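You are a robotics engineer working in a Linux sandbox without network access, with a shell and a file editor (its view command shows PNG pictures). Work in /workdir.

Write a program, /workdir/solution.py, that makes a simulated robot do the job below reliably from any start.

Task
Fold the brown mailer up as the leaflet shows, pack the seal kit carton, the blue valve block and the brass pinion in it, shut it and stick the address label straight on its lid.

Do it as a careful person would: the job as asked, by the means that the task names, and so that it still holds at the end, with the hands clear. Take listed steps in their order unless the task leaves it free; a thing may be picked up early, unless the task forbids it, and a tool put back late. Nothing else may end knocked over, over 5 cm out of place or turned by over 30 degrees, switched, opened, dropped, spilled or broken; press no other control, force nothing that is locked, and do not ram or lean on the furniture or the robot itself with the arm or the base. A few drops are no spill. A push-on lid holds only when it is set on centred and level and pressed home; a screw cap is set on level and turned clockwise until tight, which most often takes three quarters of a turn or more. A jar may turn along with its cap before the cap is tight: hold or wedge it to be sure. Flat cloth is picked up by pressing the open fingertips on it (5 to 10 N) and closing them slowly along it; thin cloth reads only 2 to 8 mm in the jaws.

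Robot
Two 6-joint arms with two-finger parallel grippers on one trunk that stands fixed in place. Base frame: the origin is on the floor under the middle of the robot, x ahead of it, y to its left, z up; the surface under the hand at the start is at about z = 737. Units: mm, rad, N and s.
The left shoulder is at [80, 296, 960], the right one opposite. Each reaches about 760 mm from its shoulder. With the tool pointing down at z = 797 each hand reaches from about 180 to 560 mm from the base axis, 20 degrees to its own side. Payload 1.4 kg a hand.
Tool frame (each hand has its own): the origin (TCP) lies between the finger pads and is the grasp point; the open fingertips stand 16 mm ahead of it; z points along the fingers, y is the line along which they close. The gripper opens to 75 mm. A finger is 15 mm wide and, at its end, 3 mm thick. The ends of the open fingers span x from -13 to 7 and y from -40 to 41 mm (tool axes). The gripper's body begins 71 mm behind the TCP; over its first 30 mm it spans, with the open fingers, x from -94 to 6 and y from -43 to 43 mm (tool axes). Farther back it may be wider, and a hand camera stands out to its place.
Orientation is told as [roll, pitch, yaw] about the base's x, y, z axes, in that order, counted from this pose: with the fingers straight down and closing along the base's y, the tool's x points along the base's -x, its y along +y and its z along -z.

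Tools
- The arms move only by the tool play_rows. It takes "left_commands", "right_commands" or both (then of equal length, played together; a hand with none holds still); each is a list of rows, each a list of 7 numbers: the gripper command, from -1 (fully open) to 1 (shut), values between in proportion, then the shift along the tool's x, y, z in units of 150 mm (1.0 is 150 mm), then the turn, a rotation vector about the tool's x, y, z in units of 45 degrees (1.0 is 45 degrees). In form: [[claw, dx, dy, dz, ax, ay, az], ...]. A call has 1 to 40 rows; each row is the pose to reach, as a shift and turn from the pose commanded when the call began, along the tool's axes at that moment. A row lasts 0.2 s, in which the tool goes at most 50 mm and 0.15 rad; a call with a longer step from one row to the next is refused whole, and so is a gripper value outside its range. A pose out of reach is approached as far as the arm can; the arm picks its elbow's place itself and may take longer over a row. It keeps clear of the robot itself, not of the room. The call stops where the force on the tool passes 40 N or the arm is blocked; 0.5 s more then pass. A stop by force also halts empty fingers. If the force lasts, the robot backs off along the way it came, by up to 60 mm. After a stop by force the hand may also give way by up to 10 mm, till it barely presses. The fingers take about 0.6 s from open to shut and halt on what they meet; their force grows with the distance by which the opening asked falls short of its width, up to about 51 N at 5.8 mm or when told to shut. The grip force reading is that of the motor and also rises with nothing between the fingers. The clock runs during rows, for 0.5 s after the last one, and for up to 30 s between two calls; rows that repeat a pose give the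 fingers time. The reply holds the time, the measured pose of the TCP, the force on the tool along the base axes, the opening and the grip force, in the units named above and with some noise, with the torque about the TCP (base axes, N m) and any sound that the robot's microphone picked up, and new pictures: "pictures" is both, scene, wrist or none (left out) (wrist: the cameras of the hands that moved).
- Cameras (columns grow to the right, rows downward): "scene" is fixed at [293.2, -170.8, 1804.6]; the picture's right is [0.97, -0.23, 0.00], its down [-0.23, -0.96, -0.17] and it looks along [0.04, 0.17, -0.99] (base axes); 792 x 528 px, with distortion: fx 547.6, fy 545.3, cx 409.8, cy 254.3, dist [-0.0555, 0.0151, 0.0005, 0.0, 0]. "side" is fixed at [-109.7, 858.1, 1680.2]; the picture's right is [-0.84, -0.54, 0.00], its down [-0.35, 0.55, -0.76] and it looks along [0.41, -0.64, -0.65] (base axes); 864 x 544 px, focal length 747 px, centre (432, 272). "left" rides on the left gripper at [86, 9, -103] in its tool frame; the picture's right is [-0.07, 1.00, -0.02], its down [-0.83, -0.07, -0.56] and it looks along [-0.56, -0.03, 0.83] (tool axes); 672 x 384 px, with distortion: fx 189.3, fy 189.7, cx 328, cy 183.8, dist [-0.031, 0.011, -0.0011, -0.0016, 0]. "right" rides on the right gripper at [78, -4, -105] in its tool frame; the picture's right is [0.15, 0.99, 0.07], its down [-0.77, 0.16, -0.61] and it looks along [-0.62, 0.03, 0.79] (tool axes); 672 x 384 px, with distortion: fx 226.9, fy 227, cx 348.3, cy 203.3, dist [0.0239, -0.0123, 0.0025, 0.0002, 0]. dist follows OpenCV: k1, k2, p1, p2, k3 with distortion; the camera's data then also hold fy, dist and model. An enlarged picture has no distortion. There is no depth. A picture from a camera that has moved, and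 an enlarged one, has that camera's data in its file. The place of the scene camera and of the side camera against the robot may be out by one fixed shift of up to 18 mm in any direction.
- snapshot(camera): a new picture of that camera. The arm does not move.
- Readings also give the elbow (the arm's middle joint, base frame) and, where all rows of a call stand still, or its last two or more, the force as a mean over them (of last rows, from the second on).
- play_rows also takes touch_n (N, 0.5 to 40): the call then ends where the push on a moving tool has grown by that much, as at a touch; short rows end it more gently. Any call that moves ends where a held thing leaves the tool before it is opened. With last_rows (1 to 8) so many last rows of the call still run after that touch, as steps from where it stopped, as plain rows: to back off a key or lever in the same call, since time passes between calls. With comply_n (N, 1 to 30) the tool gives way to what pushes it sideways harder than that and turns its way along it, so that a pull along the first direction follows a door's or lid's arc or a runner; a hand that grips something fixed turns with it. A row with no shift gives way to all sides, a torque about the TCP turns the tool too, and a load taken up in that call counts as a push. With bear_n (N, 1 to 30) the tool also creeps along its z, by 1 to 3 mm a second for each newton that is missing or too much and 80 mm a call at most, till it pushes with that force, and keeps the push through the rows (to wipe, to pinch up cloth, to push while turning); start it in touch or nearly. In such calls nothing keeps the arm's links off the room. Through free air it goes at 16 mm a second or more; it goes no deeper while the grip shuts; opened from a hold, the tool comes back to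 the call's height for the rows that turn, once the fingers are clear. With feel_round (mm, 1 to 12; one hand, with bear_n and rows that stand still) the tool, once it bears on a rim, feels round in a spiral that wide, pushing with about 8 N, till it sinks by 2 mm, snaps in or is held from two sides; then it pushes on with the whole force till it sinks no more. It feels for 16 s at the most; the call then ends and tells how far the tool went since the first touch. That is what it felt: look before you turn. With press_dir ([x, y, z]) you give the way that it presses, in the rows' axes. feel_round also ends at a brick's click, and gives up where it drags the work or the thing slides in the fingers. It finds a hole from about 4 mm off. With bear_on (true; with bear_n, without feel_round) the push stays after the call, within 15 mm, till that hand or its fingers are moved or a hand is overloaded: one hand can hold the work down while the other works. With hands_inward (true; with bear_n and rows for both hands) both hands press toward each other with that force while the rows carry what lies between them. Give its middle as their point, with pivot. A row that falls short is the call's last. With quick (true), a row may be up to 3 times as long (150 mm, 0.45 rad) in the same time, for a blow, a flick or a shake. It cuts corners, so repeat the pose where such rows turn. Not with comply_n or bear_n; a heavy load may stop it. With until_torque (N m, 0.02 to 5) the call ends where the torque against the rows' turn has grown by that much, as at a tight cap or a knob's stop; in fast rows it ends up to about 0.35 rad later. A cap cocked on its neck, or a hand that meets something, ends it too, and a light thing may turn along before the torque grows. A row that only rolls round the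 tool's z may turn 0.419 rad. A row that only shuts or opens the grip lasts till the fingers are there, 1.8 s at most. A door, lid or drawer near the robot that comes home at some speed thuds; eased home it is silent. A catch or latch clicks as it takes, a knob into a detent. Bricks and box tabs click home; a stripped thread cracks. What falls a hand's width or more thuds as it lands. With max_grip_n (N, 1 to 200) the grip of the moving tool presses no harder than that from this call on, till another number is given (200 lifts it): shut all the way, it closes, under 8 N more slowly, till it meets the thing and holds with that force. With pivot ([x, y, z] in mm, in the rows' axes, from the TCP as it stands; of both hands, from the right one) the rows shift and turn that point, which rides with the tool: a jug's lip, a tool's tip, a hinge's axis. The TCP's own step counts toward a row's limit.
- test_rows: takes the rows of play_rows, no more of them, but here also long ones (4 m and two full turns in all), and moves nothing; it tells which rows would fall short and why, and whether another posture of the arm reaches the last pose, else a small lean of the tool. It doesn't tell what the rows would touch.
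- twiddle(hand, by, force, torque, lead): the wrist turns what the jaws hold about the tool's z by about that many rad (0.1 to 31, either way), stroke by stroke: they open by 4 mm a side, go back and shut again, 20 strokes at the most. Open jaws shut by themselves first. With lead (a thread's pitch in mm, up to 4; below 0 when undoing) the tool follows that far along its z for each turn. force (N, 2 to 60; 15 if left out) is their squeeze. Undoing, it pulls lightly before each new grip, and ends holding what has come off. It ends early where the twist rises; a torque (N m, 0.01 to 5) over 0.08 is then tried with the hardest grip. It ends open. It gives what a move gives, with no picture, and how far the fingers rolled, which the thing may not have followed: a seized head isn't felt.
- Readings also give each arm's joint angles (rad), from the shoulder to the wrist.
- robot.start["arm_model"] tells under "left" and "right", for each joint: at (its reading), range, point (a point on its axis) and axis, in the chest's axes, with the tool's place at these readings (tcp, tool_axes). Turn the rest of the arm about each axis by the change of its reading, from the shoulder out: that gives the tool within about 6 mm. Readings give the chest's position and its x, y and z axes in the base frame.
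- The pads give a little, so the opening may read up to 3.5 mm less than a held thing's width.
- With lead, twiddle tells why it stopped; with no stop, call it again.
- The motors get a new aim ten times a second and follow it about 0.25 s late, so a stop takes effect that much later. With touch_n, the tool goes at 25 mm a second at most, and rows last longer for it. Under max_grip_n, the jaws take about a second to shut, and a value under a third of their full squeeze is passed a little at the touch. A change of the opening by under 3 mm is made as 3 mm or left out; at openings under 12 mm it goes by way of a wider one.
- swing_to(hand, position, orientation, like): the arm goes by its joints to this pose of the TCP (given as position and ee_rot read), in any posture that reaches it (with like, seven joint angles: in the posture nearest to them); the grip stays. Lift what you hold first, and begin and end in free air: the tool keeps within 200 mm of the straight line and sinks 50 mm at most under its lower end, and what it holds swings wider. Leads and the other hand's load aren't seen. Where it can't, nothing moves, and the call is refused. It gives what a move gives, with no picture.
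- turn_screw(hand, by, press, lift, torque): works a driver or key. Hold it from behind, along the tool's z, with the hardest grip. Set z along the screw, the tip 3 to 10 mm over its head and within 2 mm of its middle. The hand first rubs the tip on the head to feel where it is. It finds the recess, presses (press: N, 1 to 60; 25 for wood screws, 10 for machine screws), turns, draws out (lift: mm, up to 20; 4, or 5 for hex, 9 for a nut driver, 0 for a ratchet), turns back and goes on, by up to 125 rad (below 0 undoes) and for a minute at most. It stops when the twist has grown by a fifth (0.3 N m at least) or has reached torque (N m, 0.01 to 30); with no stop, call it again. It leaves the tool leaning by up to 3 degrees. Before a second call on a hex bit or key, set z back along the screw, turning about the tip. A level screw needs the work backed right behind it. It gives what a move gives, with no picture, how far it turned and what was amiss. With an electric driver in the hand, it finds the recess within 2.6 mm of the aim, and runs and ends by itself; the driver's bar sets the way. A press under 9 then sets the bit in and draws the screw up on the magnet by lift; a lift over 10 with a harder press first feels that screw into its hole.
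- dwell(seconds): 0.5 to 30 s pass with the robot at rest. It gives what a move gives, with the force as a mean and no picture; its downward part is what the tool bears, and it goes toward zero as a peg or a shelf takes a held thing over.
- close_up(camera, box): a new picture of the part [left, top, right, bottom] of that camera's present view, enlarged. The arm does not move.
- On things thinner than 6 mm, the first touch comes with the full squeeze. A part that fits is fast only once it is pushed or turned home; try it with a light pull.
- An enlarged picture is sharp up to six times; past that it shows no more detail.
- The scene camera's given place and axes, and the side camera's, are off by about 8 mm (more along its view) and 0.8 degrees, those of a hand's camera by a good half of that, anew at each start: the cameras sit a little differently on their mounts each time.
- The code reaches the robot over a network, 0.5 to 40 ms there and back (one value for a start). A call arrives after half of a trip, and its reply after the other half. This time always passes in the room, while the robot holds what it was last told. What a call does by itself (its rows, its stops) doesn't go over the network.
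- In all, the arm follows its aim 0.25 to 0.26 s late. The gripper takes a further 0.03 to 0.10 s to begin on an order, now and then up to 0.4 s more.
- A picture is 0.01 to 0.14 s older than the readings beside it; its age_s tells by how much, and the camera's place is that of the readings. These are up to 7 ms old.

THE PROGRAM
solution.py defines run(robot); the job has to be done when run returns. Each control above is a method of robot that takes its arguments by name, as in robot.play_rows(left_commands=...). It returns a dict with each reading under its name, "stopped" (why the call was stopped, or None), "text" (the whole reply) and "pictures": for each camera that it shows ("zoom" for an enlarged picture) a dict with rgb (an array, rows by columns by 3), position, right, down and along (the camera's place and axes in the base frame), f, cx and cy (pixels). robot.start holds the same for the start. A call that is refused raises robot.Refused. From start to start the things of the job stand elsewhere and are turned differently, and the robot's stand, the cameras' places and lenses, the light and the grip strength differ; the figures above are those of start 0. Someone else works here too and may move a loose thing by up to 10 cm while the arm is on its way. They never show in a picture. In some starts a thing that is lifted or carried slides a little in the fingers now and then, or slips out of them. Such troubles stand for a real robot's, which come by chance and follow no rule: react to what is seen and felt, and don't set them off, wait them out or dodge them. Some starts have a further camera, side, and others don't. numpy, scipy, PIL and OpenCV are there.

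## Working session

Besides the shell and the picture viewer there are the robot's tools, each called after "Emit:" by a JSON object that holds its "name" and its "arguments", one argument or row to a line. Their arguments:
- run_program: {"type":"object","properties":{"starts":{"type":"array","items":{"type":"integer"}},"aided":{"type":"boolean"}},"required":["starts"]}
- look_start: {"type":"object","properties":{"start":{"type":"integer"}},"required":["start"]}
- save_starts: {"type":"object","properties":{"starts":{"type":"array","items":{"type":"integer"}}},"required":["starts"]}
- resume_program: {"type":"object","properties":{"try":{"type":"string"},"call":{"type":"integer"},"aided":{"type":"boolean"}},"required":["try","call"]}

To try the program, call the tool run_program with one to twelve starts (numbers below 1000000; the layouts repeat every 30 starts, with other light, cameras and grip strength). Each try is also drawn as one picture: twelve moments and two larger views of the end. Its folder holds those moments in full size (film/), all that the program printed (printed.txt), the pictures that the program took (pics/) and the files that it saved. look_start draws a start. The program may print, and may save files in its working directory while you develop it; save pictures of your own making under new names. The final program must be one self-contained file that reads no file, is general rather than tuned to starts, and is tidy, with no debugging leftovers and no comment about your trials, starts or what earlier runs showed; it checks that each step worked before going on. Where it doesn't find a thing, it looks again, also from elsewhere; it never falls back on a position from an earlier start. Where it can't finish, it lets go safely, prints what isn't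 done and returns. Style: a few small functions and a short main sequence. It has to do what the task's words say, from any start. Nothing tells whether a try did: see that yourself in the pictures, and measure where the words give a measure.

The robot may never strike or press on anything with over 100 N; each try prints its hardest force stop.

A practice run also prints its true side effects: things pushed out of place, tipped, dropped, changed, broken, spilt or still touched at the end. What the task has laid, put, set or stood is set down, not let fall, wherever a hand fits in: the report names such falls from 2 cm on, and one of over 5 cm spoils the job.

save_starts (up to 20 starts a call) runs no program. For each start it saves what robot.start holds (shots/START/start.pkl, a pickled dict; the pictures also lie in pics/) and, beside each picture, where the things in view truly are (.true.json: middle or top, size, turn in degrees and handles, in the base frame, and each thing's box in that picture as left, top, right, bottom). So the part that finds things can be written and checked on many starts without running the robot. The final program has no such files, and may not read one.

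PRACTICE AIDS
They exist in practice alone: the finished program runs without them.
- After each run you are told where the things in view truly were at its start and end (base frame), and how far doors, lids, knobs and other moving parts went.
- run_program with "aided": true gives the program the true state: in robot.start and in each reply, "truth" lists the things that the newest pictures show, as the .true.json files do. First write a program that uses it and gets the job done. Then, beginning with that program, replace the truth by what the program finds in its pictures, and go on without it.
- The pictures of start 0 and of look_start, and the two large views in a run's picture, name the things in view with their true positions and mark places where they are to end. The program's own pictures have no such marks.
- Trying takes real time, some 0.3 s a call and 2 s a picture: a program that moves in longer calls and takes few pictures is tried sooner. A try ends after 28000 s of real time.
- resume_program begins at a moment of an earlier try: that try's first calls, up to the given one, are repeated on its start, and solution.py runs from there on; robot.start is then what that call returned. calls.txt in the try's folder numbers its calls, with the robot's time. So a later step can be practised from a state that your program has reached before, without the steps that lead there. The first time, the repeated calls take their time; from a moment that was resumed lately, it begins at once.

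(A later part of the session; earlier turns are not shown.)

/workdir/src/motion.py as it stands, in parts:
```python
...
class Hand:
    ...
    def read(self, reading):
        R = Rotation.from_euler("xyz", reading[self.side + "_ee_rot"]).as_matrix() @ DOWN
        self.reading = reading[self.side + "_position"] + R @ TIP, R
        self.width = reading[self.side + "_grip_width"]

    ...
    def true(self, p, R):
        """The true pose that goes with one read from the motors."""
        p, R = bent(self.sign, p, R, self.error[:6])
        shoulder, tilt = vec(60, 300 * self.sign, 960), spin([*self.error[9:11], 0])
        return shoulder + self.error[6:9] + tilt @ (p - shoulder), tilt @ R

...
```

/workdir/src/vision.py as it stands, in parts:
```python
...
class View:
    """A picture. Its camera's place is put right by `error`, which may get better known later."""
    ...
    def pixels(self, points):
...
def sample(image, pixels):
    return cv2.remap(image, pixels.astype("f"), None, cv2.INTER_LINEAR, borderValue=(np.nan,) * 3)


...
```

Emit:
{"name": "run_program", "arguments": {
  "starts": [30,31,32,33,34,35,36,37,38,39,40,41],
  "aided": true
}}

```text
start 30: the program ran to its end; ended at 4 s after 3 calls; force stops 0; side effects: none; picture: runs/063_start30/film.png
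truly, at the start (base frame, mm): brown mailer middle [382.0, 15.0, 739.0], turned -96.0 degrees; seal kit carton middle [328.0, 345.0, 746.0], turned 45.0 degrees; brown mailer inside top [386.0, 15.0, 740.0], turned -96.0 degrees; blue valve block middle [481.0, 296.0, 745.0], turned -13.0 degrees; brass pinion middle [250.0, 260.0, 745.0], turned 61.0 degrees; address label middle [371.0, -345.0, 812.0], turned -84.0 degrees; brown mailer right front ear middle [266.0, -107.0, 739.0], turned to -0.0 degrees (shut 90.0, open 0.0); brown mailer right outer wall middle [366.0, -129.0, 739.0], turned to -0.0 degrees (shut 90.0, open 0.0); brown mailer left front ear middle [297.0, 161.0, 739.0], turned to -0.0 degrees (shut 90.0, open 0.0); brown mailer left wall top middle [403.0, 199.0, 739.0], turned to 0.0 degrees (shut 90.0, open 0.0); brown mailer right wall top middle [362.0, -168.0, 739.0], turned to 0.0 degrees (shut 90.0, open 0.0); brown mailer left inner wall middle [408.0, 238.0, 739.0], turned to 0.0 degrees (shut 90.0, open 0.0); brown mailer left outer wall middle [399.0, 160.0, 739.0], turned to 0.0 degrees (shut 90.0, open 0.0); brown mailer front wall middle [280.0, 27.0, 739.0], turned to 0.0 degrees (shut 90.0, open 0.0); brown mailer right inner wall middle [357.0, -207.0, 739.0], turned to 0.0 degrees (shut 90.0, open 0.0); brown mailer right back ear middle [468.0, -130.0, 739.0], turned to 0.0 degrees (shut 90.0, open 0.0)
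truly, at the end (base frame, mm): brown mailer middle [382.0, 15.0, 739.0], turned -96.0 degrees; seal kit carton middle [328.0, 345.0, 746.0], turned 45.0 degrees; brown mailer inside top [386.0, 15.0, 740.0], turned -96.0 degrees; blue valve block middle [481.0, 296.0, 745.0], turned -13.0 degrees; brass pinion middle [250.0, 260.0, 745.0], turned 61.0 degrees; address label middle [371.0, -345.0, 812.0], turned -84.0 degrees
truly, parts that move: brown mailer right front ear turns from 90 (shut) to 0 (open) degrees: -0 at the start, -0 to -0 on the way, -0 at the end; brown mailer right outer wall turns from 90 (shut) to 0 (open) degrees: -0 at the start, -0 to -0 on the way, -0 at the end; brown mailer left front ear turns from 90 (shut) to 0 (open) degrees: -0 at the start, -0 to -0 on the way, -0 at the end; brown mailer left wall top turns from 90 (shut) to 0 (open) degrees: 0 at the start, 0 to 0 on the way, 0 at the end; brown mailer right wall top turns from 90 (shut) to 0 (open) degrees: 0 at the start, 0 to 0 on the way, 0 at the end; brown mailer left inner wall turns from 90 (shut) to 0 (open) degrees: 0 at the start, 0 to 0 on the way, 0 at the end; brown mailer left outer wall turns from 90 (shut) to 0 (open) degrees: 0 at the start, 0 to 0 on the way, 0 at the end; brown mailer front wall turns from 90 (shut) to 0 (open) degrees: 0 at the start, 0 to 0 on the way, 0 at the end

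start 31: the program ran to its end; ended at 4 s after 3 calls; force stops 0; side effects: none; picture: runs/063_start31/film.png
truly, at the start (base frame, mm): brown mailer middle [401.0, -76.0, 737.0], turned -76.0 degrees; seal kit carton middle [638.0, 225.0, 744.0], turned 157.0 degrees; brown mailer inside top [405.0, -75.0, 739.0], turned -76.0 degrees; blue valve block middle [576.0, 176.0, 744.0], turned -9.0 degrees; brass pinion middle [431.0, 216.0, 744.0], turned -165.0 degrees; address label middle [404.0, -449.0, 811.0], turned -86.0 degrees; brown mailer right front ear middle [335.0, -231.0, 737.0], turned to -0.0 degrees (shut 90.0, open 0.0); brown mailer right outer wall middle [436.0, -217.0, 737.0], turned to -0.0 degrees (shut 90.0, open 0.0); brown mailer front wall middle [302.0, -100.0, 737.0], turned to 0.0 degrees (shut 90.0, open 0.0); brown mailer right wall top middle [445.0, -255.0, 737.0], turned to 0.0 degrees (shut 90.0, open 0.0); brown mailer right inner wall middle [455.0, -294.0, 737.0], turned to 0.0 degrees (shut 90.0, open 0.0); brown mailer right back ear middle [532.0, -183.0, 737.0], turned to 0.0 degrees (shut 90.0, open 0.0); brown mailer back wall middle [502.0, -51.0, 737.0], turned to -0.0 degrees (shut 90.0, open 0.0); brown mailer left front ear middle [270.0, 31.0, 737.0], turned to -0.0 degrees (shut 90.0, open 0.0); label feeder middle [439.0, -447.0, 773.0], turned -86.0 degrees; brown mailer left outer wall middle [367.0, 65.0, 737.0], turned to 0.0 degrees (shut 90.0, open 0.0)
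truly, at the end (base frame, mm): brown mailer middle [401.0, -76.0, 737.0], turned -76.0 degrees; seal kit carton middle [638.0, 225.0, 744.0], turned 157.0 degrees; brown mailer inside top [405.0, -75.0, 739.0], turned -76.0 degrees; blue valve block middle [576.0, 176.0, 744.0], turned -9.0 degrees; brass pinion middle [431.0, 216.0, 744.0], turned -165.0 degrees; address label middle [404.0, -449.0, 811.0], turned -86.0 degrees
truly, parts that move: brown mailer right front ear turns from 90 (shut) to 0 (open) degrees: -0 at the start, -0 to -0 on the way, -0 at the end; brown mailer right outer wall turns from 90 (shut) to 0 (open) degrees: -0 at the start, -0 to -0 on the way, -0 at the end; brown mailer front wall turns from 90 (shut) to 0 (open) degrees: 0 at the start, 0 to 0 on the way, 0 at the end; brown mailer right wall top turns from 90 (shut) to 0 (open) degrees: 0 at the start, 0 to 0 on the way, 0 at the end; brown mailer right inner wall turns from 90 (shut) to 0 (open) degrees: 0 at the start, 0 to 0 on the way, 0 at the end; brown mailer right back ear turns from 90 (shut) to 0 (open) degrees: 0 at the start, 0 to 0 on the way, 0 at the end; brown mailer back wall turns from 90 (shut) to 0 (open) degrees: -0 at the start, -0 to -0 on the way, -0 at the end; brown mailer left front ear turns from 90 (shut) to 0 (open) degrees: -0 at the start, -0 to -0 on the way, -0 at the end

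start 32: the program ran to its end; ended at 5 s after 3 calls; force stops 0; side effects: none; picture: runs/063_start32/film.png
truly, at the start (base frame, mm): brown mailer middle [339.0, 9.0, 745.0], turned -102.0 degrees; seal kit carton middle [327.0, 343.0, 751.0], turned 134.0 degrees; brown mailer inside top [343.0, 8.0, 746.0], turned -102.0 degrees; blue valve block middle [507.0, 269.0, 752.0], turned -164.0 degrees; brass pinion middle [207.0, 251.0, 752.0], turned 103.0 degrees; address label middle [367.0, -453.0, 818.0], turned -61.0 degrees; brown mailer left wall top middle [376.0, 190.0, 745.0], turned to 0.0 degrees (shut 90.0, open 0.0); brown mailer left outer wall middle [368.0, 151.0, 745.0], turned to 0.0 degrees (shut 90.0, open 0.0); brown mailer left inner wall middle [384.0, 229.0, 745.0], turned to 0.0 degrees (shut 90.0, open 0.0); brown mailer front wall middle [238.0, 30.0, 745.0], turned to 0.0 degrees (shut 90.0, open 0.0); brown mailer right front ear middle [212.0, -103.0, 745.0], turned to -0.0 degrees (shut 90.0, open 0.0); brown mailer left front ear middle [266.0, 162.0, 745.0], turned to -0.0 degrees (shut 90.0, open 0.0); brown mailer right outer wall middle [310.0, -133.0, 745.0], turned to -0.0 degrees (shut 90.0, open 0.0); brown mailer right wall top middle [302.0, -172.0, 745.0], turned to 0.0 degrees (shut 90.0, open 0.0); brown mailer left back ear middle [465.0, 121.0, 745.0], turned to 0.0 degrees (shut 90.0, open 0.0); brown mailer right inner wall middle [294.0, -210.0, 745.0], turned to 0.0 degrees (shut 90.0, open 0.0)
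truly, at the end (base frame, mm): brown mailer middle [339.0, 9.0, 745.0], turned -102.0 degrees; seal kit carton middle [327.0, 343.0, 751.0], turned 134.0 degrees; brown mailer inside top [343.0, 8.0, 746.0], turned -102.0 degrees; blue valve block middle [507.0, 269.0, 752.0], turned -164.0 degrees; brass pinion middle [207.0, 251.0, 752.0], turned 103.0 degrees; address label middle [367.0, -453.0, 818.0], turned -61.0 degrees
truly, parts that move: brown mailer left wall top turns from 90 (shut) to 0 (open) degrees: 0 at the start, 0 to 0 on the way, 0 at the end; brown mailer left outer wall turns from 90 (shut) to 0 (open) degrees: 0 at the start, 0 to 0 on the way, 0 at the end; brown mailer left inner wall turns from 90 (shut) to 0 (open) degrees: 0 at the start, 0 to 0 on the way, 0 at the end; brown mailer front wall turns from 90 (shut) to 0 (open) degrees: 0 at the start, 0 to 0 on the way, 0 at the end; brown mailer right front ear turns from 90 (shut) to 0 (open) degrees: -0 at the start, -0 to -0 on the way, -0 at the end; brown mailer left front ear turns from 90 (shut) to 0 (open) degrees: -0 at the start, -0 to -0 on the way, -0 at the end; brown mailer right outer wall turns from 90 (shut) to 0 (open) degrees: -0 at the start, -0 to -0 on the way, -0 at the end; brown mailer right wall top turns from 90 (shut) to 0 (open) degrees: 0 at the start, 0 to 0 on the way, 0 at the end

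start 33: the program ran to its end; ended at 4 s after 3 calls; force stops 0; side effects: none; picture: runs/063_start33/film.png
truly, at the start (base frame, mm): brown mailer middle [394.0, -4.0, 733.0], turned -103.0 degrees; seal kit carton middle [384.0, 300.0, 739.0], turned 130.0 degrees; brown mailer inside top [398.0, -4.0, 734.0], turned -103.0 degrees; blue valve block middle [489.0, 300.0, 739.0], turned -113.0 degrees; brass pinion middle [561.0, 246.0, 740.0], turned -145.0 degrees; address label middle [455.0, -440.0, 806.0], turned -91.0 degrees; brown mailer right front ear middle [265.0, -112.0, 733.0], turned to -0.0 degrees (shut 90.0, open 0.0); brown mailer right outer wall middle [362.0, -145.0, 733.0], turned to -0.0 degrees (shut 90.0, open 0.0); brown mailer front wall middle [294.0, 19.0, 733.0], turned to 0.0 degrees (shut 90.0, open 0.0); brown mailer right wall top middle [353.0, -184.0, 733.0], turned to 0.0 degrees (shut 90.0, open 0.0); brown mailer right inner wall middle [344.0, -222.0, 733.0], turned to 0.0 degrees (shut 90.0, open 0.0); brown mailer right back ear middle [463.0, -158.0, 733.0], turned to 0.0 degrees (shut 90.0, open 0.0); brown mailer back wall middle [495.0, -27.0, 733.0], turned to -0.0 degrees (shut 90.0, open 0.0); brown mailer left front ear middle [325.0, 151.0, 733.0], turned to -0.0 degrees (shut 90.0, open 0.0); brown mailer left outer wall middle [427.0, 138.0, 733.0], turned to 0.0 degrees (shut 90.0, open 0.0); brown mailer right lid wing middle [566.0, -171.0, 733.0], turned to 0.0 degrees (shut 90.0, open 0.0)
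truly, at the end (base frame, mm): brown mailer middle [394.0, -4.0, 733.0], turned -103.0 degrees; seal kit carton middle [384.0, 300.0, 739.0], turned 130.0 degrees; brown mailer inside top [398.0, -4.0, 734.0], turned -103.0 degrees; blue valve block middle [489.0, 300.0, 739.0], turned -113.0 degrees; brass pinion middle [561.0, 246.0, 740.0], turned -145.0 degrees; address label middle [455.0, -440.0, 806.0], turned -91.0 degrees
truly, parts that move: brown mailer right front ear turns from 90 (shut) to 0 (open) degrees: -0 at the start, -0 to -0 on the way, -0 at the end; brown mailer right outer wall turns from 90 (shut) to 0 (open) degrees: -0 at the start, -0 to -0 on the way, -0 at the end; brown mailer front wall turns from 90 (shut) to 0 (open) degrees: 0 at the start, 0 to 0 on the way, 0 at the end; brown mailer right wall top turns from 90 (shut) to 0 (open) degrees: 0 at the start, 0 to 0 on the way, 0 at the end; brown mailer right inner wall turns from 90 (shut) to 0 (open) degrees: 0 at the start, 0 to 0 on the way, 0 at the end; brown mailer right back ear turns from 90 (shut) to 0 (open) degrees: 0 at the start, 0 to 0 on the way, 0 at the end; brown mailer back wall turns from 90 (shut) to 0 (open) degrees: -0 at the start, -0 to -0 on the way, -0 at the end; brown mailer left front ear turns from 90 (shut) to 0 (open) degrees: -0 at the start, -0 to -0 on the way, -0 at the end

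start 34: the program ran to its end; ended at 4 s after 3 calls; force stops 0; side effects: none; picture: runs/063_start34/film.png
truly, at the start (base frame, mm): brown mailer middle [427.0, -113.0, 750.0], turned -112.0 degrees; seal kit carton middle [512.0, 262.0, 757.0], turned 62.0 degrees; brown mailer inside top [430.0, -114.0, 751.0], turned -112.0 degrees; blue valve block middle [604.0, 243.0, 756.0], turned -136.0 degrees; brass pinion middle [399.0, 267.0, 757.0], turned 166.0 degrees; address label middle [542.0, -454.0, 823.0], turned -140.0 degrees; brown mailer right front ear middle [281.0, -198.0, 750.0], turned to -0.0 degrees (shut 90.0, open 0.0); brown mailer front wall middle [332.0, -73.0, 750.0], turned to 0.0 degrees (shut 90.0, open 0.0); brown mailer right outer wall middle [371.0, -246.0, 750.0], turned to -0.0 degrees (shut 90.0, open 0.0); brown mailer right wall top middle [356.0, -283.0, 750.0], turned to 0.0 degrees (shut 90.0, open 0.0); brown mailer right inner wall middle [341.0, -320.0, 750.0], turned to 0.0 degrees (shut 90.0, open 0.0); brown mailer left front ear middle [384.0, 51.0, 750.0], turned to -0.0 degrees (shut 90.0, open 0.0); brown mailer right back ear middle [469.0, -276.0, 750.0], turned to 0.0 degrees (shut 90.0, open 0.0); brown mailer back wall middle [522.0, -152.0, 750.0], turned to -0.0 degrees (shut 90.0, open 0.0); brown mailer left outer wall middle [482.0, 21.0, 750.0], turned to 0.0 degrees (shut 90.0, open 0.0); brown mailer left wall top middle [497.0, 58.0, 750.0], turned to 0.0 degrees (shut 90.0, open 0.0)
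truly, at the end (base frame, mm): brown mailer middle [427.0, -113.0, 750.0], turned -112.0 degrees; seal kit carton middle [512.0, 262.0, 757.0], turned 62.0 degrees; brown mailer inside top [430.0, -114.0, 751.0], turned -112.0 degrees; blue valve block middle [604.0, 243.0, 756.0], turned -136.0 degrees; brass pinion middle [399.0, 267.0, 757.0], turned 166.0 degrees; address label middle [542.0, -454.0, 823.0], turned -140.0 degrees
truly, parts that move: brown mailer right front ear turns from 90 (shut) to 0 (open) degrees: -0 at the start, -0 to -0 on the way, -0 at the end; brown mailer front wall turns from 90 (shut) to 0 (open) degrees: 0 at the start, 0 to 0 on the way, 0 at the end; brown mailer right outer wall turns from 90 (shut) to 0 (open) degrees: -0 at the start, -0 to -0 on the way, -0 at the end; brown mailer right wall top turns from 90 (shut) to 0 (open) degrees: 0 at the start, 0 to 0 on the way, 0 at the end; brown mailer right inner wall turns from 90 (shut) to 0 (open) degrees: 0 at the start, 0 to 0 on the way, 0 at the end; brown mailer left front ear turns from 90 (shut) to 0 (open) degrees: -0 at the start, -0 to -0 on the way, -0 at the end; brown mailer right back ear turns from 90 (shut) to 0 (open) degrees: 0 at the start, 0 to 0 on the way, 0 at the end; brown mailer back wall turns from 90 (shut) to 0 (open) degrees: -0 at the start, -0 to -0 on the way, -0 at the end

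start 35: the program ran to its end; ended at 4 s after 3 calls; force stops 0; side effects: none; picture: runs/063_start35/film.png
truly, at the start (base frame, mm): brown mailer middle [429.0, -20.0, 751.0], turned -115.0 degrees; seal kit carton middle [594.0, 392.0, 758.0], turned 84.0 degrees; brown mailer inside top [432.0, -22.0, 752.0], turned -115.0 degrees; blue valve block middle [403.0, 329.0, 757.0], turned -179.0 degrees; brass pinion middle [458.0, 436.0, 758.0], turned 16.0 degrees; address label middle [471.0, -389.0, 824.0], turned -78.0 degrees; label feeder middle [506.0, -381.0, 787.0], turned -78.0 degrees; brown mailer left front ear middle [392.0, 145.0, 751.0], turned to -0.0 degrees (shut 90.0, open 0.0); brown mailer right inner wall middle [335.0, -224.0, 751.0], turned to 0.0 degrees (shut 90.0, open 0.0); brown mailer right wall top middle [351.0, -188.0, 751.0], turned to 0.0 degrees (shut 90.0, open 0.0); brown mailer left inner wall middle [522.0, 183.0, 751.0], turned to 0.0 degrees (shut 90.0, open 0.0); brown mailer left wall top middle [506.0, 148.0, 751.0], turned to 0.0 degrees (shut 90.0, open 0.0); brown mailer left outer wall middle [489.0, 112.0, 751.0], turned to 0.0 degrees (shut 90.0, open 0.0); brown mailer right outer wall middle [368.0, -152.0, 751.0], turned to 0.0 degrees (shut 90.0, open 0.0); brown mailer front wall middle [335.0, 23.0, 751.0], turned to 0.0 degrees (shut 90.0, open 0.0); brown mailer right back ear middle [465.0, -185.0, 751.0], turned to 0.0 degrees (shut 90.0, open 0.0)
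truly, at the end (base frame, mm): brown mailer middle [429.0, -20.0, 751.0], turned -115.0 degrees; seal kit carton middle [594.0, 392.0, 758.0], turned 84.0 degrees; brown mailer inside top [432.0, -22.0, 752.0], turned -115.0 degrees; blue valve block middle [403.0, 329.0, 757.0], turned -179.0 degrees; brass pinion middle [458.0, 436.0, 758.0], turned 16.0 degrees; address label middle [471.0, -389.0, 824.0], turned -78.0 degrees
truly, parts that move: brown mailer left front ear turns from 90 (shut) to 0 (open) degrees: -0 at the start, -0 to -0 on the way, -0 at the end; brown mailer right inner wall turns from 90 (shut) to 0 (open) degrees: 0 at the start, 0 to 0 on the way, 0 at the end; brown mailer right wall top turns from 90 (shut) to 0 (open) degrees: 0 at the start, 0 to 0 on the way, 0 at the end; brown mailer left inner wall turns from 90 (shut) to 0 (open) degrees: 0 at the start, 0 to 0 on the way, 0 at the end; brown mailer left wall top turns from 90 (shut) to 0 (open) degrees: 0 at the start, 0 to 0 on the way, 0 at the end; brown mailer left outer wall turns from 90 (shut) to 0 (open) degrees: 0 at the start, 0 to 0 on the way, 0 at the end; brown mailer right outer wall turns from 90 (shut) to 0 (open) degrees: 0 at the start, 0 to 0 on the way, 0 at the end; brown mailer front wall turns from 90 (shut) to 0 (open) degrees: 0 at the start, 0 to 0 on the way, 0 at the end

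start 36: the program ran to its end; ended at 4 s after 3 calls; force stops 0; side effects: none; picture: runs/063_start36/film.png
truly, at the start (base frame, mm): brown mailer middle [317.0, 80.0, 739.0], turned -114.0 degrees; seal kit carton middle [450.0, 458.0, 746.0], turned 51.0 degrees; brown mailer inside top [321.0, 78.0, 741.0], turned -114.0 degrees; blue valve block middle [573.0, 240.0, 746.0], turned 172.0 degrees; brass pinion middle [368.0, 377.0, 746.0], turned -91.0 degrees; address label middle [246.0, -403.0, 813.0], turned -108.0 degrees; brown mailer right outer wall middle [258.0, -52.0, 739.0], turned to -0.0 degrees (shut 90.0, open 0.0); brown mailer left inner wall middle [409.0, 284.0, 739.0], turned to 0.0 degrees (shut 90.0, open 0.0); brown mailer left wall top middle [393.0, 248.0, 739.0], turned to 0.0 degrees (shut 90.0, open 0.0); brown mailer right wall top middle [241.0, -89.0, 739.0], turned to 0.0 degrees (shut 90.0, open 0.0); brown mailer right front ear middle [169.0, -1.0, 739.0], turned to -0.0 degrees (shut 90.0, open 0.0); brown mailer left outer wall middle [377.0, 212.0, 739.0], turned to 0.0 degrees (shut 90.0, open 0.0); brown mailer right back ear middle [354.0, -85.0, 739.0], turned to 0.0 degrees (shut 90.0, open 0.0); brown mailer left front ear middle [280.0, 245.0, 739.0], turned to -0.0 degrees (shut 90.0, open 0.0); brown mailer right inner wall middle [225.0, -124.0, 739.0], turned to 0.0 degrees (shut 90.0, open 0.0); brown mailer front wall middle [224.0, 122.0, 739.0], turned to 0.0 degrees (shut 90.0, open 0.0)
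truly, at the end (base frame, mm): brown mailer middle [317.0, 80.0, 739.0], turned -114.0 degrees; seal kit carton middle [450.0, 458.0, 746.0], turned 51.0 degrees; brown mailer inside top [321.0, 78.0, 741.0], turned -114.0 degrees; blue valve block middle [573.0, 240.0, 746.0], turned 172.0 degrees; brass pinion middle [368.0, 377.0, 746.0], turned -91.0 degrees; address label middle [246.0, -403.0, 813.0], turned -108.0 degrees; label feeder middle [280.0, -414.0, 775.0], turned -108.0 degrees
truly, parts that move: brown mailer right outer wall turns from 90 (shut) to 0 (open) degrees: -0 at the start, -0 to -0 on the way, -0 at the end; brown mailer left inner wall turns from 90 (shut) to 0 (open) degrees: 0 at the start, 0 to 0 on the way, 0 at the end; brown mailer left wall top turns from 90 (shut) to 0 (open) degrees: 0 at the start, 0 to 0 on the way, 0 at the end; brown mailer right wall top turns from 90 (shut) to 0 (open) degrees: 0 at the start, 0 to 0 on the way, 0 at the end; brown mailer right front ear turns from 90 (shut) to 0 (open) degrees: -0 at the start, -0 to -0 on the way, -0 at the end; brown mailer left outer wall turns from 90 (shut) to 0 (open) degrees: 0 at the start, 0 to 0 on the way, 0 at the end; brown mailer right back ear turns from 90 (shut) to 0 (open) degrees: 0 at the start, 0 to 0 on the way, 0 at the end; brown mailer left front ear turns from 90 (shut) to 0 (open) degrees: -0 at the start, -0 to -0 on the way, -0 at the end

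start 37: the program ran to its end; ended at 4 s after 3 calls; force stops 0; side effects: none; picture: runs/063_start37/film.png
truly, at the start (base frame, mm): brown mailer middle [370.0, -35.0, 734.0], turned -100.0 degrees; seal kit carton middle [682.0, 190.0, 741.0], turned -86.0 degrees; brown mailer inside top [374.0, -36.0, 736.0], turned -100.0 degrees; blue valve block middle [361.0, 331.0, 740.0], turned 4.0 degrees; brass pinion middle [291.0, 307.0, 741.0], turned 102.0 degrees; address label middle [365.0, -475.0, 808.0], turned -114.0 degrees; brown mailer left inner wall middle [409.0, 185.0, 734.0], turned to 0.0 degrees (shut 90.0, open 0.0); brown mailer left wall top middle [402.0, 147.0, 734.0], turned to 0.0 degrees (shut 90.0, open 0.0); brown mailer right outer wall middle [345.0, -178.0, 734.0], turned to -0.0 degrees (shut 90.0, open 0.0); brown mailer front wall middle [269.0, -18.0, 734.0], turned to 0.0 degrees (shut 90.0, open 0.0); brown mailer left front ear middle [293.0, 115.0, 734.0], turned to -0.0 degrees (shut 90.0, open 0.0); brown mailer left outer wall middle [395.0, 107.0, 734.0], turned to 0.0 degrees (shut 90.0, open 0.0); brown mailer right front ear middle [246.0, -151.0, 734.0], turned to -0.0 degrees (shut 90.0, open 0.0); brown mailer right wall top middle [338.0, -217.0, 734.0], turned to 0.0 degrees (shut 90.0, open 0.0); brown mailer back wall middle [471.0, -53.0, 734.0], turned to -0.0 degrees (shut 90.0, open 0.0); brown mailer right back ear middle [447.0, -186.0, 734.0], turned to 0.0 degrees (shut 90.0, open 0.0)
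truly, at the end (base frame, mm): brown mailer middle [370.0, -35.0, 734.0], turned -100.0 degrees; seal kit carton middle [682.0, 190.0, 741.0], turned -86.0 degrees; brown mailer inside top [374.0, -36.0, 736.0], turned -100.0 degrees; blue valve block middle [361.0, 331.0, 740.0], turned 4.0 degrees; brass pinion middle [291.0, 307.0, 741.0], turned 102.0 degrees; address label middle [365.0, -475.0, 808.0], turned -114.0 degrees; label feeder middle [397.0, -490.0, 770.0], turned -114.0 degrees
truly, parts that move: brown mailer left inner wall turns from 90 (shut) to 0 (open) degrees: 0 at the start, 0 to 0 on the way, 0 at the end; brown mailer left wall top turns from 90 (shut) to 0 (open) degrees: 0 at the start, 0 to 0 on the way, 0 at the end; brown mailer right outer wall turns from 90 (shut) to 0 (open) degrees: -0 at the start, -0 to -0 on the way, -0 at the end; brown mailer front wall turns from 90 (shut) to 0 (open) degrees: 0 at the start, 0 to 0 on the way, 0 at the end; brown mailer left front ear turns from 90 (shut) to 0 (open) degrees: -0 at the start, -0 to -0 on the way, -0 at the end; brown mailer left outer wall turns from 90 (shut) to 0 (open) degrees: 0 at the start, 0 to 0 on the way, 0 at the end; brown mailer right front ear turns from 90 (shut) to 0 (open) degrees: -0 at the start, -0 to -0 on the way, -0 at the end; brown mailer right wall top turns from 90 (shut) to 0 (open) degrees: 0 at the start, 0 to 0 on the way, 0 at the end

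start 38: the program ran to its end; ended at 4 s after 3 calls; force stops 0; side effects: none; picture: runs/063_start38/film.png
truly, at the start (base frame, mm): brown mailer middle [347.0, 216.0, 741.0], turned -86.0 degrees; seal kit carton middle [601.0, 447.0, 747.0], turned 86.0 degrees; brown mailer inside top [351.0, 216.0, 742.0], turned -86.0 degrees; blue valve block middle [457.0, 568.0, 747.0], turned -110.0 degrees; brass pinion middle [258.0, 573.0, 747.0], turned 55.0 degrees; address label middle [633.0, -50.0, 814.0], turned -107.0 degrees; brown mailer right front ear middle [255.0, 73.0, 741.0], turned to -0.0 degrees (shut 90.0, open 0.0); brown mailer right outer wall middle [357.0, 71.0, 741.0], turned to -0.0 degrees (shut 90.0, open 0.0); brown mailer right wall top middle [360.0, 31.0, 741.0], turned to 0.0 degrees (shut 90.0, open 0.0); brown mailer right inner wall middle [363.0, -8.0, 741.0], turned to 0.0 degrees (shut 90.0, open 0.0); brown mailer left front ear middle [235.0, 343.0, 741.0], turned to -0.0 degrees (shut 90.0, open 0.0); brown mailer front wall middle [244.0, 208.0, 741.0], turned to 0.0 degrees (shut 90.0, open 0.0); brown mailer left outer wall middle [336.0, 360.0, 741.0], turned to 0.0 degrees (shut 90.0, open 0.0); brown mailer left wall top middle [333.0, 400.0, 741.0], turned to 0.0 degrees (shut 90.0, open 0.0); brown mailer left inner wall middle [330.0, 439.0, 741.0], turned to 0.0 degrees (shut 90.0, open 0.0); brown mailer right back ear middle [458.0, 88.0, 741.0], turned to 0.0 degrees (shut 90.0, open 0.0)
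truly, at the end (base frame, mm): brown mailer middle [347.0, 216.0, 741.0], turned -86.0 degrees; seal kit carton middle [601.0, 447.0, 747.0], turned 86.0 degrees; brown mailer inside top [351.0, 216.0, 742.0], turned -86.0 degrees; blue valve block middle [457.0, 568.0, 747.0], turned -110.0 degrees; brass pinion middle [258.0, 573.0, 747.0], turned 55.0 degrees; address label middle [633.0, -50.0, 814.0], turned -107.0 degrees; brown mailer left front ear middle [235.0, 343.0, 741.0], turned to -0.0 degrees (shut 90.0, open 0.0); brown mailer left inner wall middle [330.0, 439.0, 741.0], turned to 0.0 degrees (shut 90.0, open 0.0); brown mailer left wall top middle [333.0, 400.0, 741.0], turned to 0.0 degrees (shut 90.0, open 0.0); brown mailer left outer wall middle [336.0, 360.0, 741.0], turned to 0.0 degrees (shut 90.0, open 0.0)
truly, parts that move: brown mailer right front ear turns from 90 (shut) to 0 (open) degrees: -0 at the start, -0 to -0 on the way, -0 at the end; brown mailer right outer wall turns from 90 (shut) to 0 (open) degrees: -0 at the start, -0 to -0 on the way, -0 at the end; brown mailer right wall top turns from 90 (shut) to 0 (open) degrees: 0 at the start, 0 to 0 on the way, 0 at the end; brown mailer right inner wall turns from 90 (shut) to 0 (open) degrees: 0 at the start, 0 to 0 on the way, 0 at the end; brown mailer left front ear turns from 90 (shut) to 0 (open) degrees: -0 at the start, -0 to -0 on the way, -0 at the end; brown mailer front wall turns from 90 (shut) to 0 (open) degrees: 0 at the start, 0 to 0 on the way, 0 at the end; brown mailer left outer wall turns from 90 (shut) to 0 (open) degrees: 0 at the start, 0 to 0 on the way, 0 at the end; brown mailer left wall top turns from 90 (shut) to 0 (open) degrees: 0 at the start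, 0 to 0 on the way, 0 at the end

start 39: the program ran to its end; ended at 4 s after 3 calls; force stops 0; side effects: none; picture: runs/063_start39/film.png
truly, at the start (base frame, mm): brown mailer middle [391.0, 168.0, 736.0], turned -84.0 degrees; seal kit carton middle [582.0, 532.0, 742.0], turned 62.0 degrees; brown mailer inside top [395.0, 168.0, 737.0], turned -84.0 degrees; blue valve block middle [465.0, 682.0, 742.0], turned -157.0 degrees; brass pinion middle [289.0, 579.0, 742.0], turned 176.0 degrees; address label middle [687.0, -192.0, 809.0], turned -45.0 degrees; brown mailer right front ear middle [304.0, 23.0, 736.0], turned to -0.0 degrees (shut 90.0, open 0.0); brown mailer front wall middle [289.0, 157.0, 736.0], turned to 0.0 degrees (shut 90.0, open 0.0); brown mailer right outer wall middle [406.0, 24.0, 736.0], turned to -0.0 degrees (shut 90.0, open 0.0); brown mailer right wall top middle [410.0, -16.0, 736.0], turned to 0.0 degrees (shut 90.0, open 0.0); brown mailer right inner wall middle [414.0, -55.0, 736.0], turned to 0.0 degrees (shut 90.0, open 0.0); brown mailer left front ear middle [276.0, 292.0, 736.0], turned to -0.0 degrees (shut 90.0, open 0.0); brown mailer left outer wall middle [376.0, 312.0, 736.0], turned to 0.0 degrees (shut 90.0, open 0.0); brown mailer left wall top middle [372.0, 352.0, 736.0], turned to 0.0 degrees (shut 90.0, open 0.0); brown mailer left inner wall middle [368.0, 391.0, 736.0], turned to 0.0 degrees (shut 90.0, open 0.0); brown mailer right back ear middle [506.0, 44.0, 736.0], turned to 0.0 degrees (shut 90.0, open 0.0)
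truly, at the end (base frame, mm): brown mailer middle [391.0, 168.0, 736.0], turned -84.0 degrees; seal kit carton middle [582.0, 532.0, 742.0], turned 62.0 degrees; brown mailer inside top [395.0, 168.0, 737.0], turned -84.0 degrees; blue valve block middle [465.0, 682.0, 742.0], turned -157.0 degrees; brass pinion middle [289.0, 579.0, 742.0], turned 176.0 degrees; address label middle [687.0, -192.0, 809.0], turned -45.0 degrees; brown mailer left front ear middle [276.0, 292.0, 736.0], turned to -0.0 degrees (shut 90.0, open 0.0); brown mailer left inner wall middle [368.0, 391.0, 736.0], turned to 0.0 degrees (shut 90.0, open 0.0)
truly, parts that move: brown mailer right front ear turns from 90 (shut) to 0 (open) degrees: -0 at the start, -0 to -0 on the way, -0 at the end; brown mailer front wall turns from 90 (shut) to 0 (open) degrees: 0 at the start, 0 to 0 on the way, 0 at the end; brown mailer right outer wall turns from 90 (shut) to 0 (open) degrees: -0 at the start, -0 to -0 on the way, -0 at the end; brown mailer right wall top turns from 90 (shut) to 0 (open) degrees: 0 at the start, 0 to 0 on the way, 0 at the end; brown mailer right inner wall turns from 90 (shut) to 0 (open) degrees: 0 at the start, 0 to 0 on the way, 0 at the end; brown mailer left front ear turns from 90 (shut) to 0 (open) degrees: -0 at the start, -0 to -0 on the way, -0 at the end; brown mailer left outer wall turns from 90 (shut) to 0 (open) degrees: 0 at the start, 0 to 0 on the way, 0 at the end; brown mailer left wall top turns from 90 (shut) to 0 (open) degrees: 0 at the start, 0 to 0 on the way, 0 at the end

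start 40: the program ran to its end; ended at 4 s after 3 calls; force stops 0; side effects: none; picture: runs/063_start40/film.png
truly, at the start (base frame, mm): brown mailer middle [453.0, -72.0, 740.0], turned -48.0 degrees; seal kit carton middle [427.0, 340.0, 747.0], turned -157.0 degrees; brown mailer inside top [456.0, -69.0, 742.0], turned -48.0 degrees; blue valve block middle [569.0, 304.0, 747.0], turned 10.0 degrees; brass pinion middle [317.0, 202.0, 747.0], turned 152.0 degrees; address label middle [619.0, -384.0, 814.0], turned -73.0 degrees; brown mailer left front ear middle [288.0, -38.0, 740.0], turned to -0.0 degrees (shut 90.0, open 0.0); brown mailer front wall middle [377.0, -140.0, 740.0], turned to 0.0 degrees (shut 90.0, open 0.0); brown mailer left inner wall middle [304.0, 96.0, 740.0], turned to 0.0 degrees (shut 90.0, open 0.0); brown mailer left wall top middle [330.0, 66.0, 740.0], turned to 0.0 degrees (shut 90.0, open 0.0); brown mailer left back ear middle [439.0, 97.0, 740.0], turned to 0.0 degrees (shut 90.0, open 0.0); brown mailer left outer wall middle [357.0, 37.0, 740.0], turned to 0.0 degrees (shut 90.0, open 0.0); brown mailer left lid wing middle [524.0, 158.0, 740.0], turned to 0.0 degrees (shut 90.0, open 0.0); brown mailer right front ear middle [467.0, -240.0, 740.0], turned to -0.0 degrees (shut 90.0, open 0.0); brown mailer back wall middle [530.0, -3.0, 740.0], turned to -0.0 degrees (shut 90.0, open 0.0); brown mailer right outer wall middle [550.0, -180.0, 740.0], turned to -0.0 degrees (shut 90.0, open 0.0)
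truly, at the end (base frame, mm): brown mailer middle [453.0, -72.0, 740.0], turned -48.0 degrees; seal kit carton middle [427.0, 340.0, 747.0], turned -157.0 degrees; brown mailer inside top [456.0, -69.0, 742.0], turned -48.0 degrees; blue valve block middle [569.0, 304.0, 747.0], turned 10.0 degrees; brass pinion middle [317.0, 202.0, 747.0], turned 152.0 degrees; address label middle [619.0, -384.0, 814.0], turned -73.0 degrees
truly, parts that move: brown mailer left front ear turns from 90 (shut) to 0 (open) degrees: -0 at the start, -0 to -0 on the way, -0 at the end; brown mailer front wall turns from 90 (shut) to 0 (open) degrees: 0 at the start, 0 to 0 on the way, 0 at the end; brown mailer left inner wall turns from 90 (shut) to 0 (open) degrees: 0 at the start, 0 to 0 on the way, 0 at the end; brown mailer left wall top turns from 90 (shut) to 0 (open) degrees: 0 at the start, 0 to 0 on the way, 0 at the end; brown mailer left back ear turns from 90 (shut) to 0 (open) degrees: 0 at the start, 0 to 0 on the way, 0 at the end; brown mailer left outer wall turns from 90 (shut) to 0 (open) degrees: 0 at the start, 0 to 0 on the way, 0 at the end; brown mailer left lid wing turns from 90 (shut) to 0 (open) degrees: 0 at the start, 0 to 0 on the way, 0 at the end; brown mailer right front ear turns from 90 (shut) to 0 (open) degrees: -0 at the start, -0 to -0 on the way, -0 at the end

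start 41: the program ran to its end; ended at 5 s after 3 calls; force stops 0; side effects: none; picture: runs/063_start41/film.png
truly, at the start (base frame, mm): brown mailer middle [410.0, 33.0, 736.0], turned -107.0 degrees; seal kit carton middle [727.0, 216.0, 743.0], turned 135.0 degrees; brown mailer inside top [414.0, 32.0, 738.0], turned -107.0 degrees; blue valve block middle [365.0, 266.0, 743.0], turned -28.0 degrees; brass pinion middle [548.0, 351.0, 743.0], turned 35.0 degrees; address label middle [557.0, -424.0, 810.0], turned -86.0 degrees; brown mailer right front ear middle [273.0, -66.0, 736.0], turned to -0.0 degrees (shut 90.0, open 0.0); brown mailer left front ear middle [353.0, 192.0, 736.0], turned to -0.0 degrees (shut 90.0, open 0.0); brown mailer right outer wall middle [367.0, -106.0, 736.0], turned to -0.0 degrees (shut 90.0, open 0.0); brown mailer front wall middle [312.0, 63.0, 736.0], turned to 0.0 degrees (shut 90.0, open 0.0); brown mailer right wall top middle [355.0, -144.0, 736.0], turned to 0.0 degrees (shut 90.0, open 0.0); brown mailer left outer wall middle [453.0, 171.0, 736.0], turned to 0.0 degrees (shut 90.0, open 0.0); brown mailer left wall top middle [465.0, 210.0, 736.0], turned to 0.0 degrees (shut 90.0, open 0.0); brown mailer right inner wall middle [344.0, -181.0, 736.0], turned to 0.0 degrees (shut 90.0, open 0.0); brown mailer left inner wall middle [477.0, 247.0, 736.0], turned to 0.0 degrees (shut 90.0, open 0.0); brown mailer right back ear middle [467.0, -126.0, 736.0], turned to 0.0 degrees (shut 90.0, open 0.0)
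truly, at the end (base frame, mm): brown mailer middle [410.0, 33.0, 736.0], turned -107.0 degrees; seal kit carton middle [727.0, 216.0, 743.0], turned 135.0 degrees; brown mailer inside top [414.0, 32.0, 738.0], turned -107.0 degrees; blue valve block middle [365.0, 266.0, 743.0], turned -28.0 degrees; brass pinion middle [548.0, 351.0, 743.0], turned 35.0 degrees; address label middle [557.0, -424.0, 810.0], turned -86.0 degrees
truly, parts that move: brown mailer right front ear turns from 90 (shut) to 0 (open) degrees: -0 at the start, -0 to -0 on the way, -0 at the end; brown mailer left front ear turns from 90 (shut) to 0 (open) degrees: -0 at the start, -0 to -0 on the way, -0 at the end; brown mailer right outer wall turns from 90 (shut) to 0 (open) degrees: -0 at the start, -0 to -0 on the way, -0 at the end; brown mailer front wall turns from 90 (shut) to 0 (open) degrees: 0 at the start, 0 to 0 on the way, 0 at the end; brown mailer right wall top turns from 90 (shut) to 0 (open) degrees: 0 at the start, 0 to 0 on the way, 0 at the end; brown mailer left outer wall turns from 90 (shut) to 0 (open) degrees: 0 at the start, 0 to 0 on the way, 0 at the end; brown mailer left wall top turns from 90 (shut) to 0 (open) degrees: 0 at the start, 0 to 0 on the way, 0 at the end; brown mailer right inner wall turns from 90 (shut) to 0 (open) degrees: 0 at the start, 0 to 0 on the way, 0 at the end
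```

```bash
cd /workdir && cat > off.py <<'E'
"""offline helpers"""
import pickle,glob,json,sys,os
for n in 'kin motion model vision bench find fold pack shut label'.split():
    if os.path.exists(f'/workdir/src/{n}.py'): exec(compile(open(f'/workdir/src/{n}.py').read(),n,'exec'))
np.set_printoptions(precision=1,suppress=True,linewidth=200)
log=print
def truth(n):
    T={}
    for f in glob.glob(f'/workdir/shots/{n%30}/pics/*.true.json'):
        for t in json.load(open(f))['things']: T[t['name']]=t
    return T
def scenes():
    for d in sorted(glob.glob('/workdir/runs/*/d.pkl')):
        n=int(d.split('start')[1].split('/')[0]); yield f'p{n}',pickle.load(open(d,'rb'))['pic'],truth(n)
    for n in range(40): yield f's{n}',pickle.load(open(f'/workdir/shots/{n}/start.pkl','rb'))['pictures']['scene'],truth(n)
def sheet(ims,cols,out='/workdir/pics/m.png'):
    ims=[np.nan_to_num(i).clip(0,255).astype(np.uint8) for i in ims]
    while len(ims)%cols: ims.append(0*ims[0])
    cv2.imwrite(out,np.vstack([np.hstack(ims[i:i+cols]) for i in range(0,len(ims),cols)])[:,:,::-1])
E
python3 - <<'E'
exec(open('/workdir/off.py').read())
G=np.moveaxis(np.mgrid[1000:0:-4,900:-800:-4,740:741][...,0],0,-1)
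ims=[]
for n,pic,T in list(scenes())[:12]+list(scenes())[24:36]:
    v=View(pic,np.zeros(6)); im=np.nan_to_num(sample(v.rgb,v.pixels(G))).astype(np.uint8); cv2.putText(im,n,(3,15),0,.5,(255,0,0),1); ims.append(im)
sheet(ims,4)
E
```

```text
Traceback (most recent call last):
  File "<stdin>", line 4, in <module>
  File "<string>", line 14, in scenes
KeyError: 'pic'
```

View /workdir/pics/m.png

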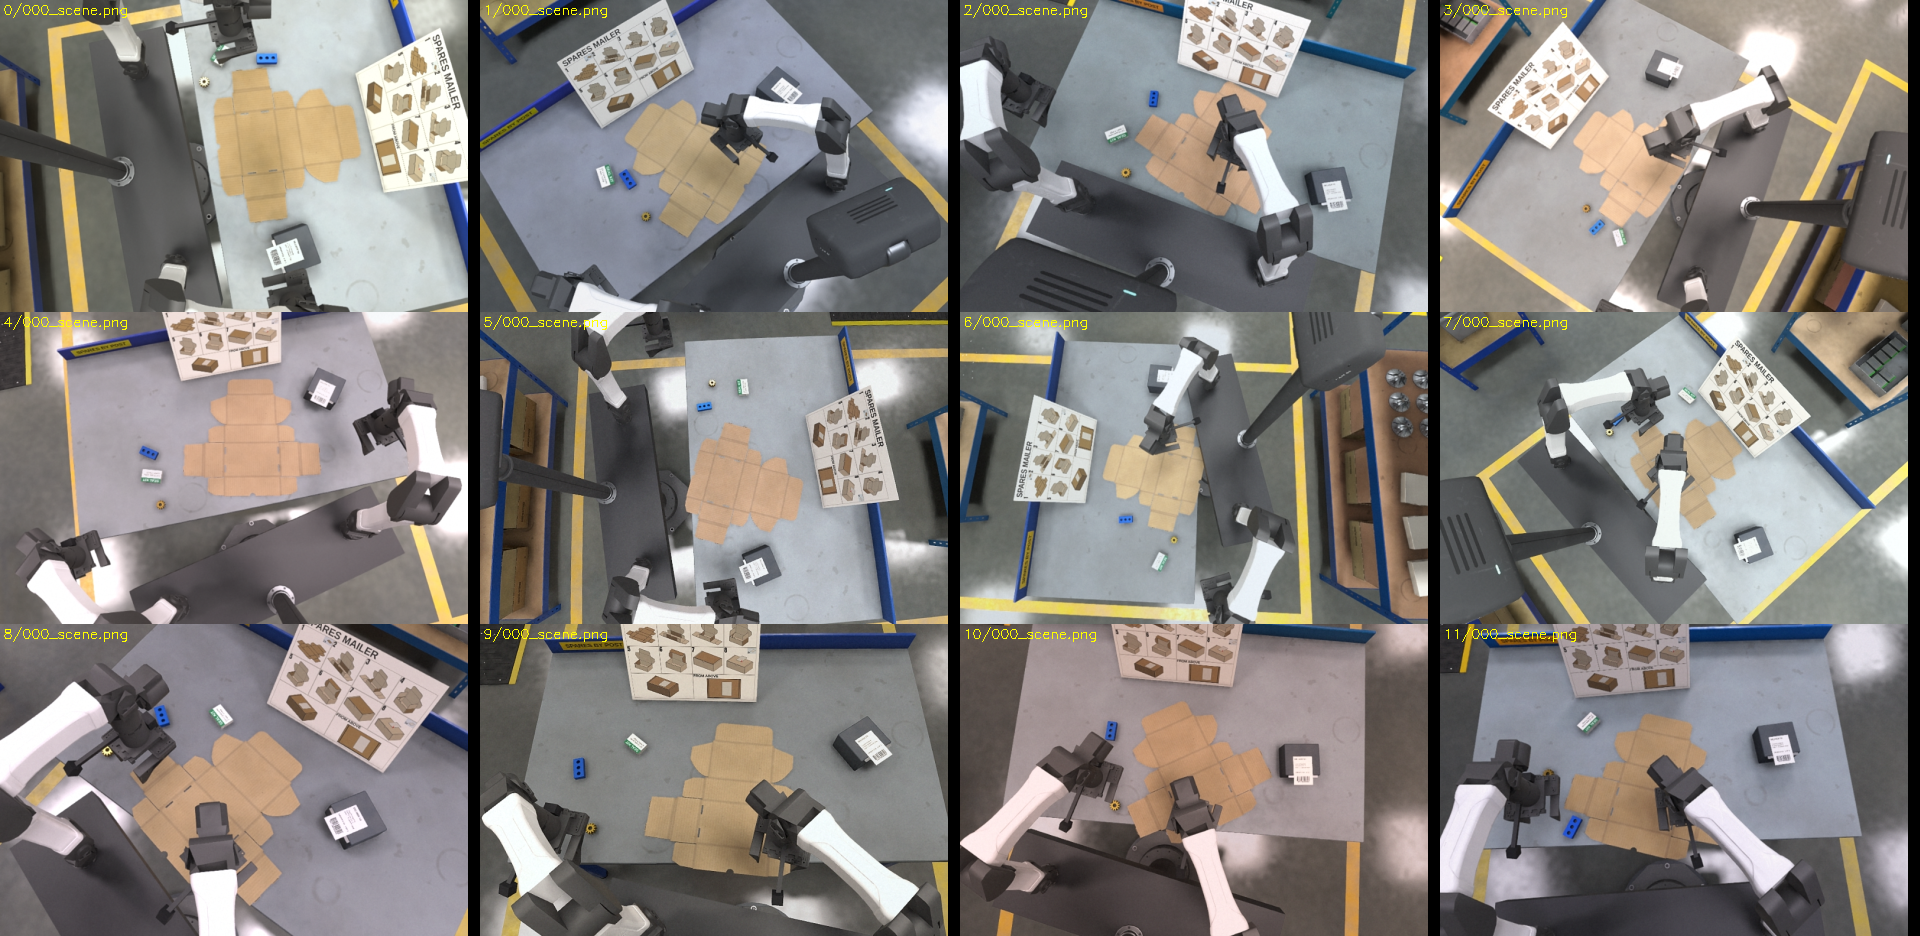

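```bash
cd /workdir && rm pics/m.png && sed -i 's#runs/\*/d.pkl#runs/063*/d.pkl#' off.py && python3 - <<'E'
exec(open('/workdir/off.py').read())
G=np.moveaxis(np.mgrid[1000:0:-4,900:-800:-4,740:741][...,0],0,-1)
ims=[]
for n,pic,T in list(scenes())[:12]+list(scenes())[24:36]:
    v=View(pic,np.zeros(6)); im=np.nan_to_num(sample(v.rgb,v.pixels(G))).astype(np.uint8); cv2.putText(im,n,(3,15),0,.5,(255,0,0),1); ims.append(im)
sheet(ims,4)
E
```

```text
(no output)
```

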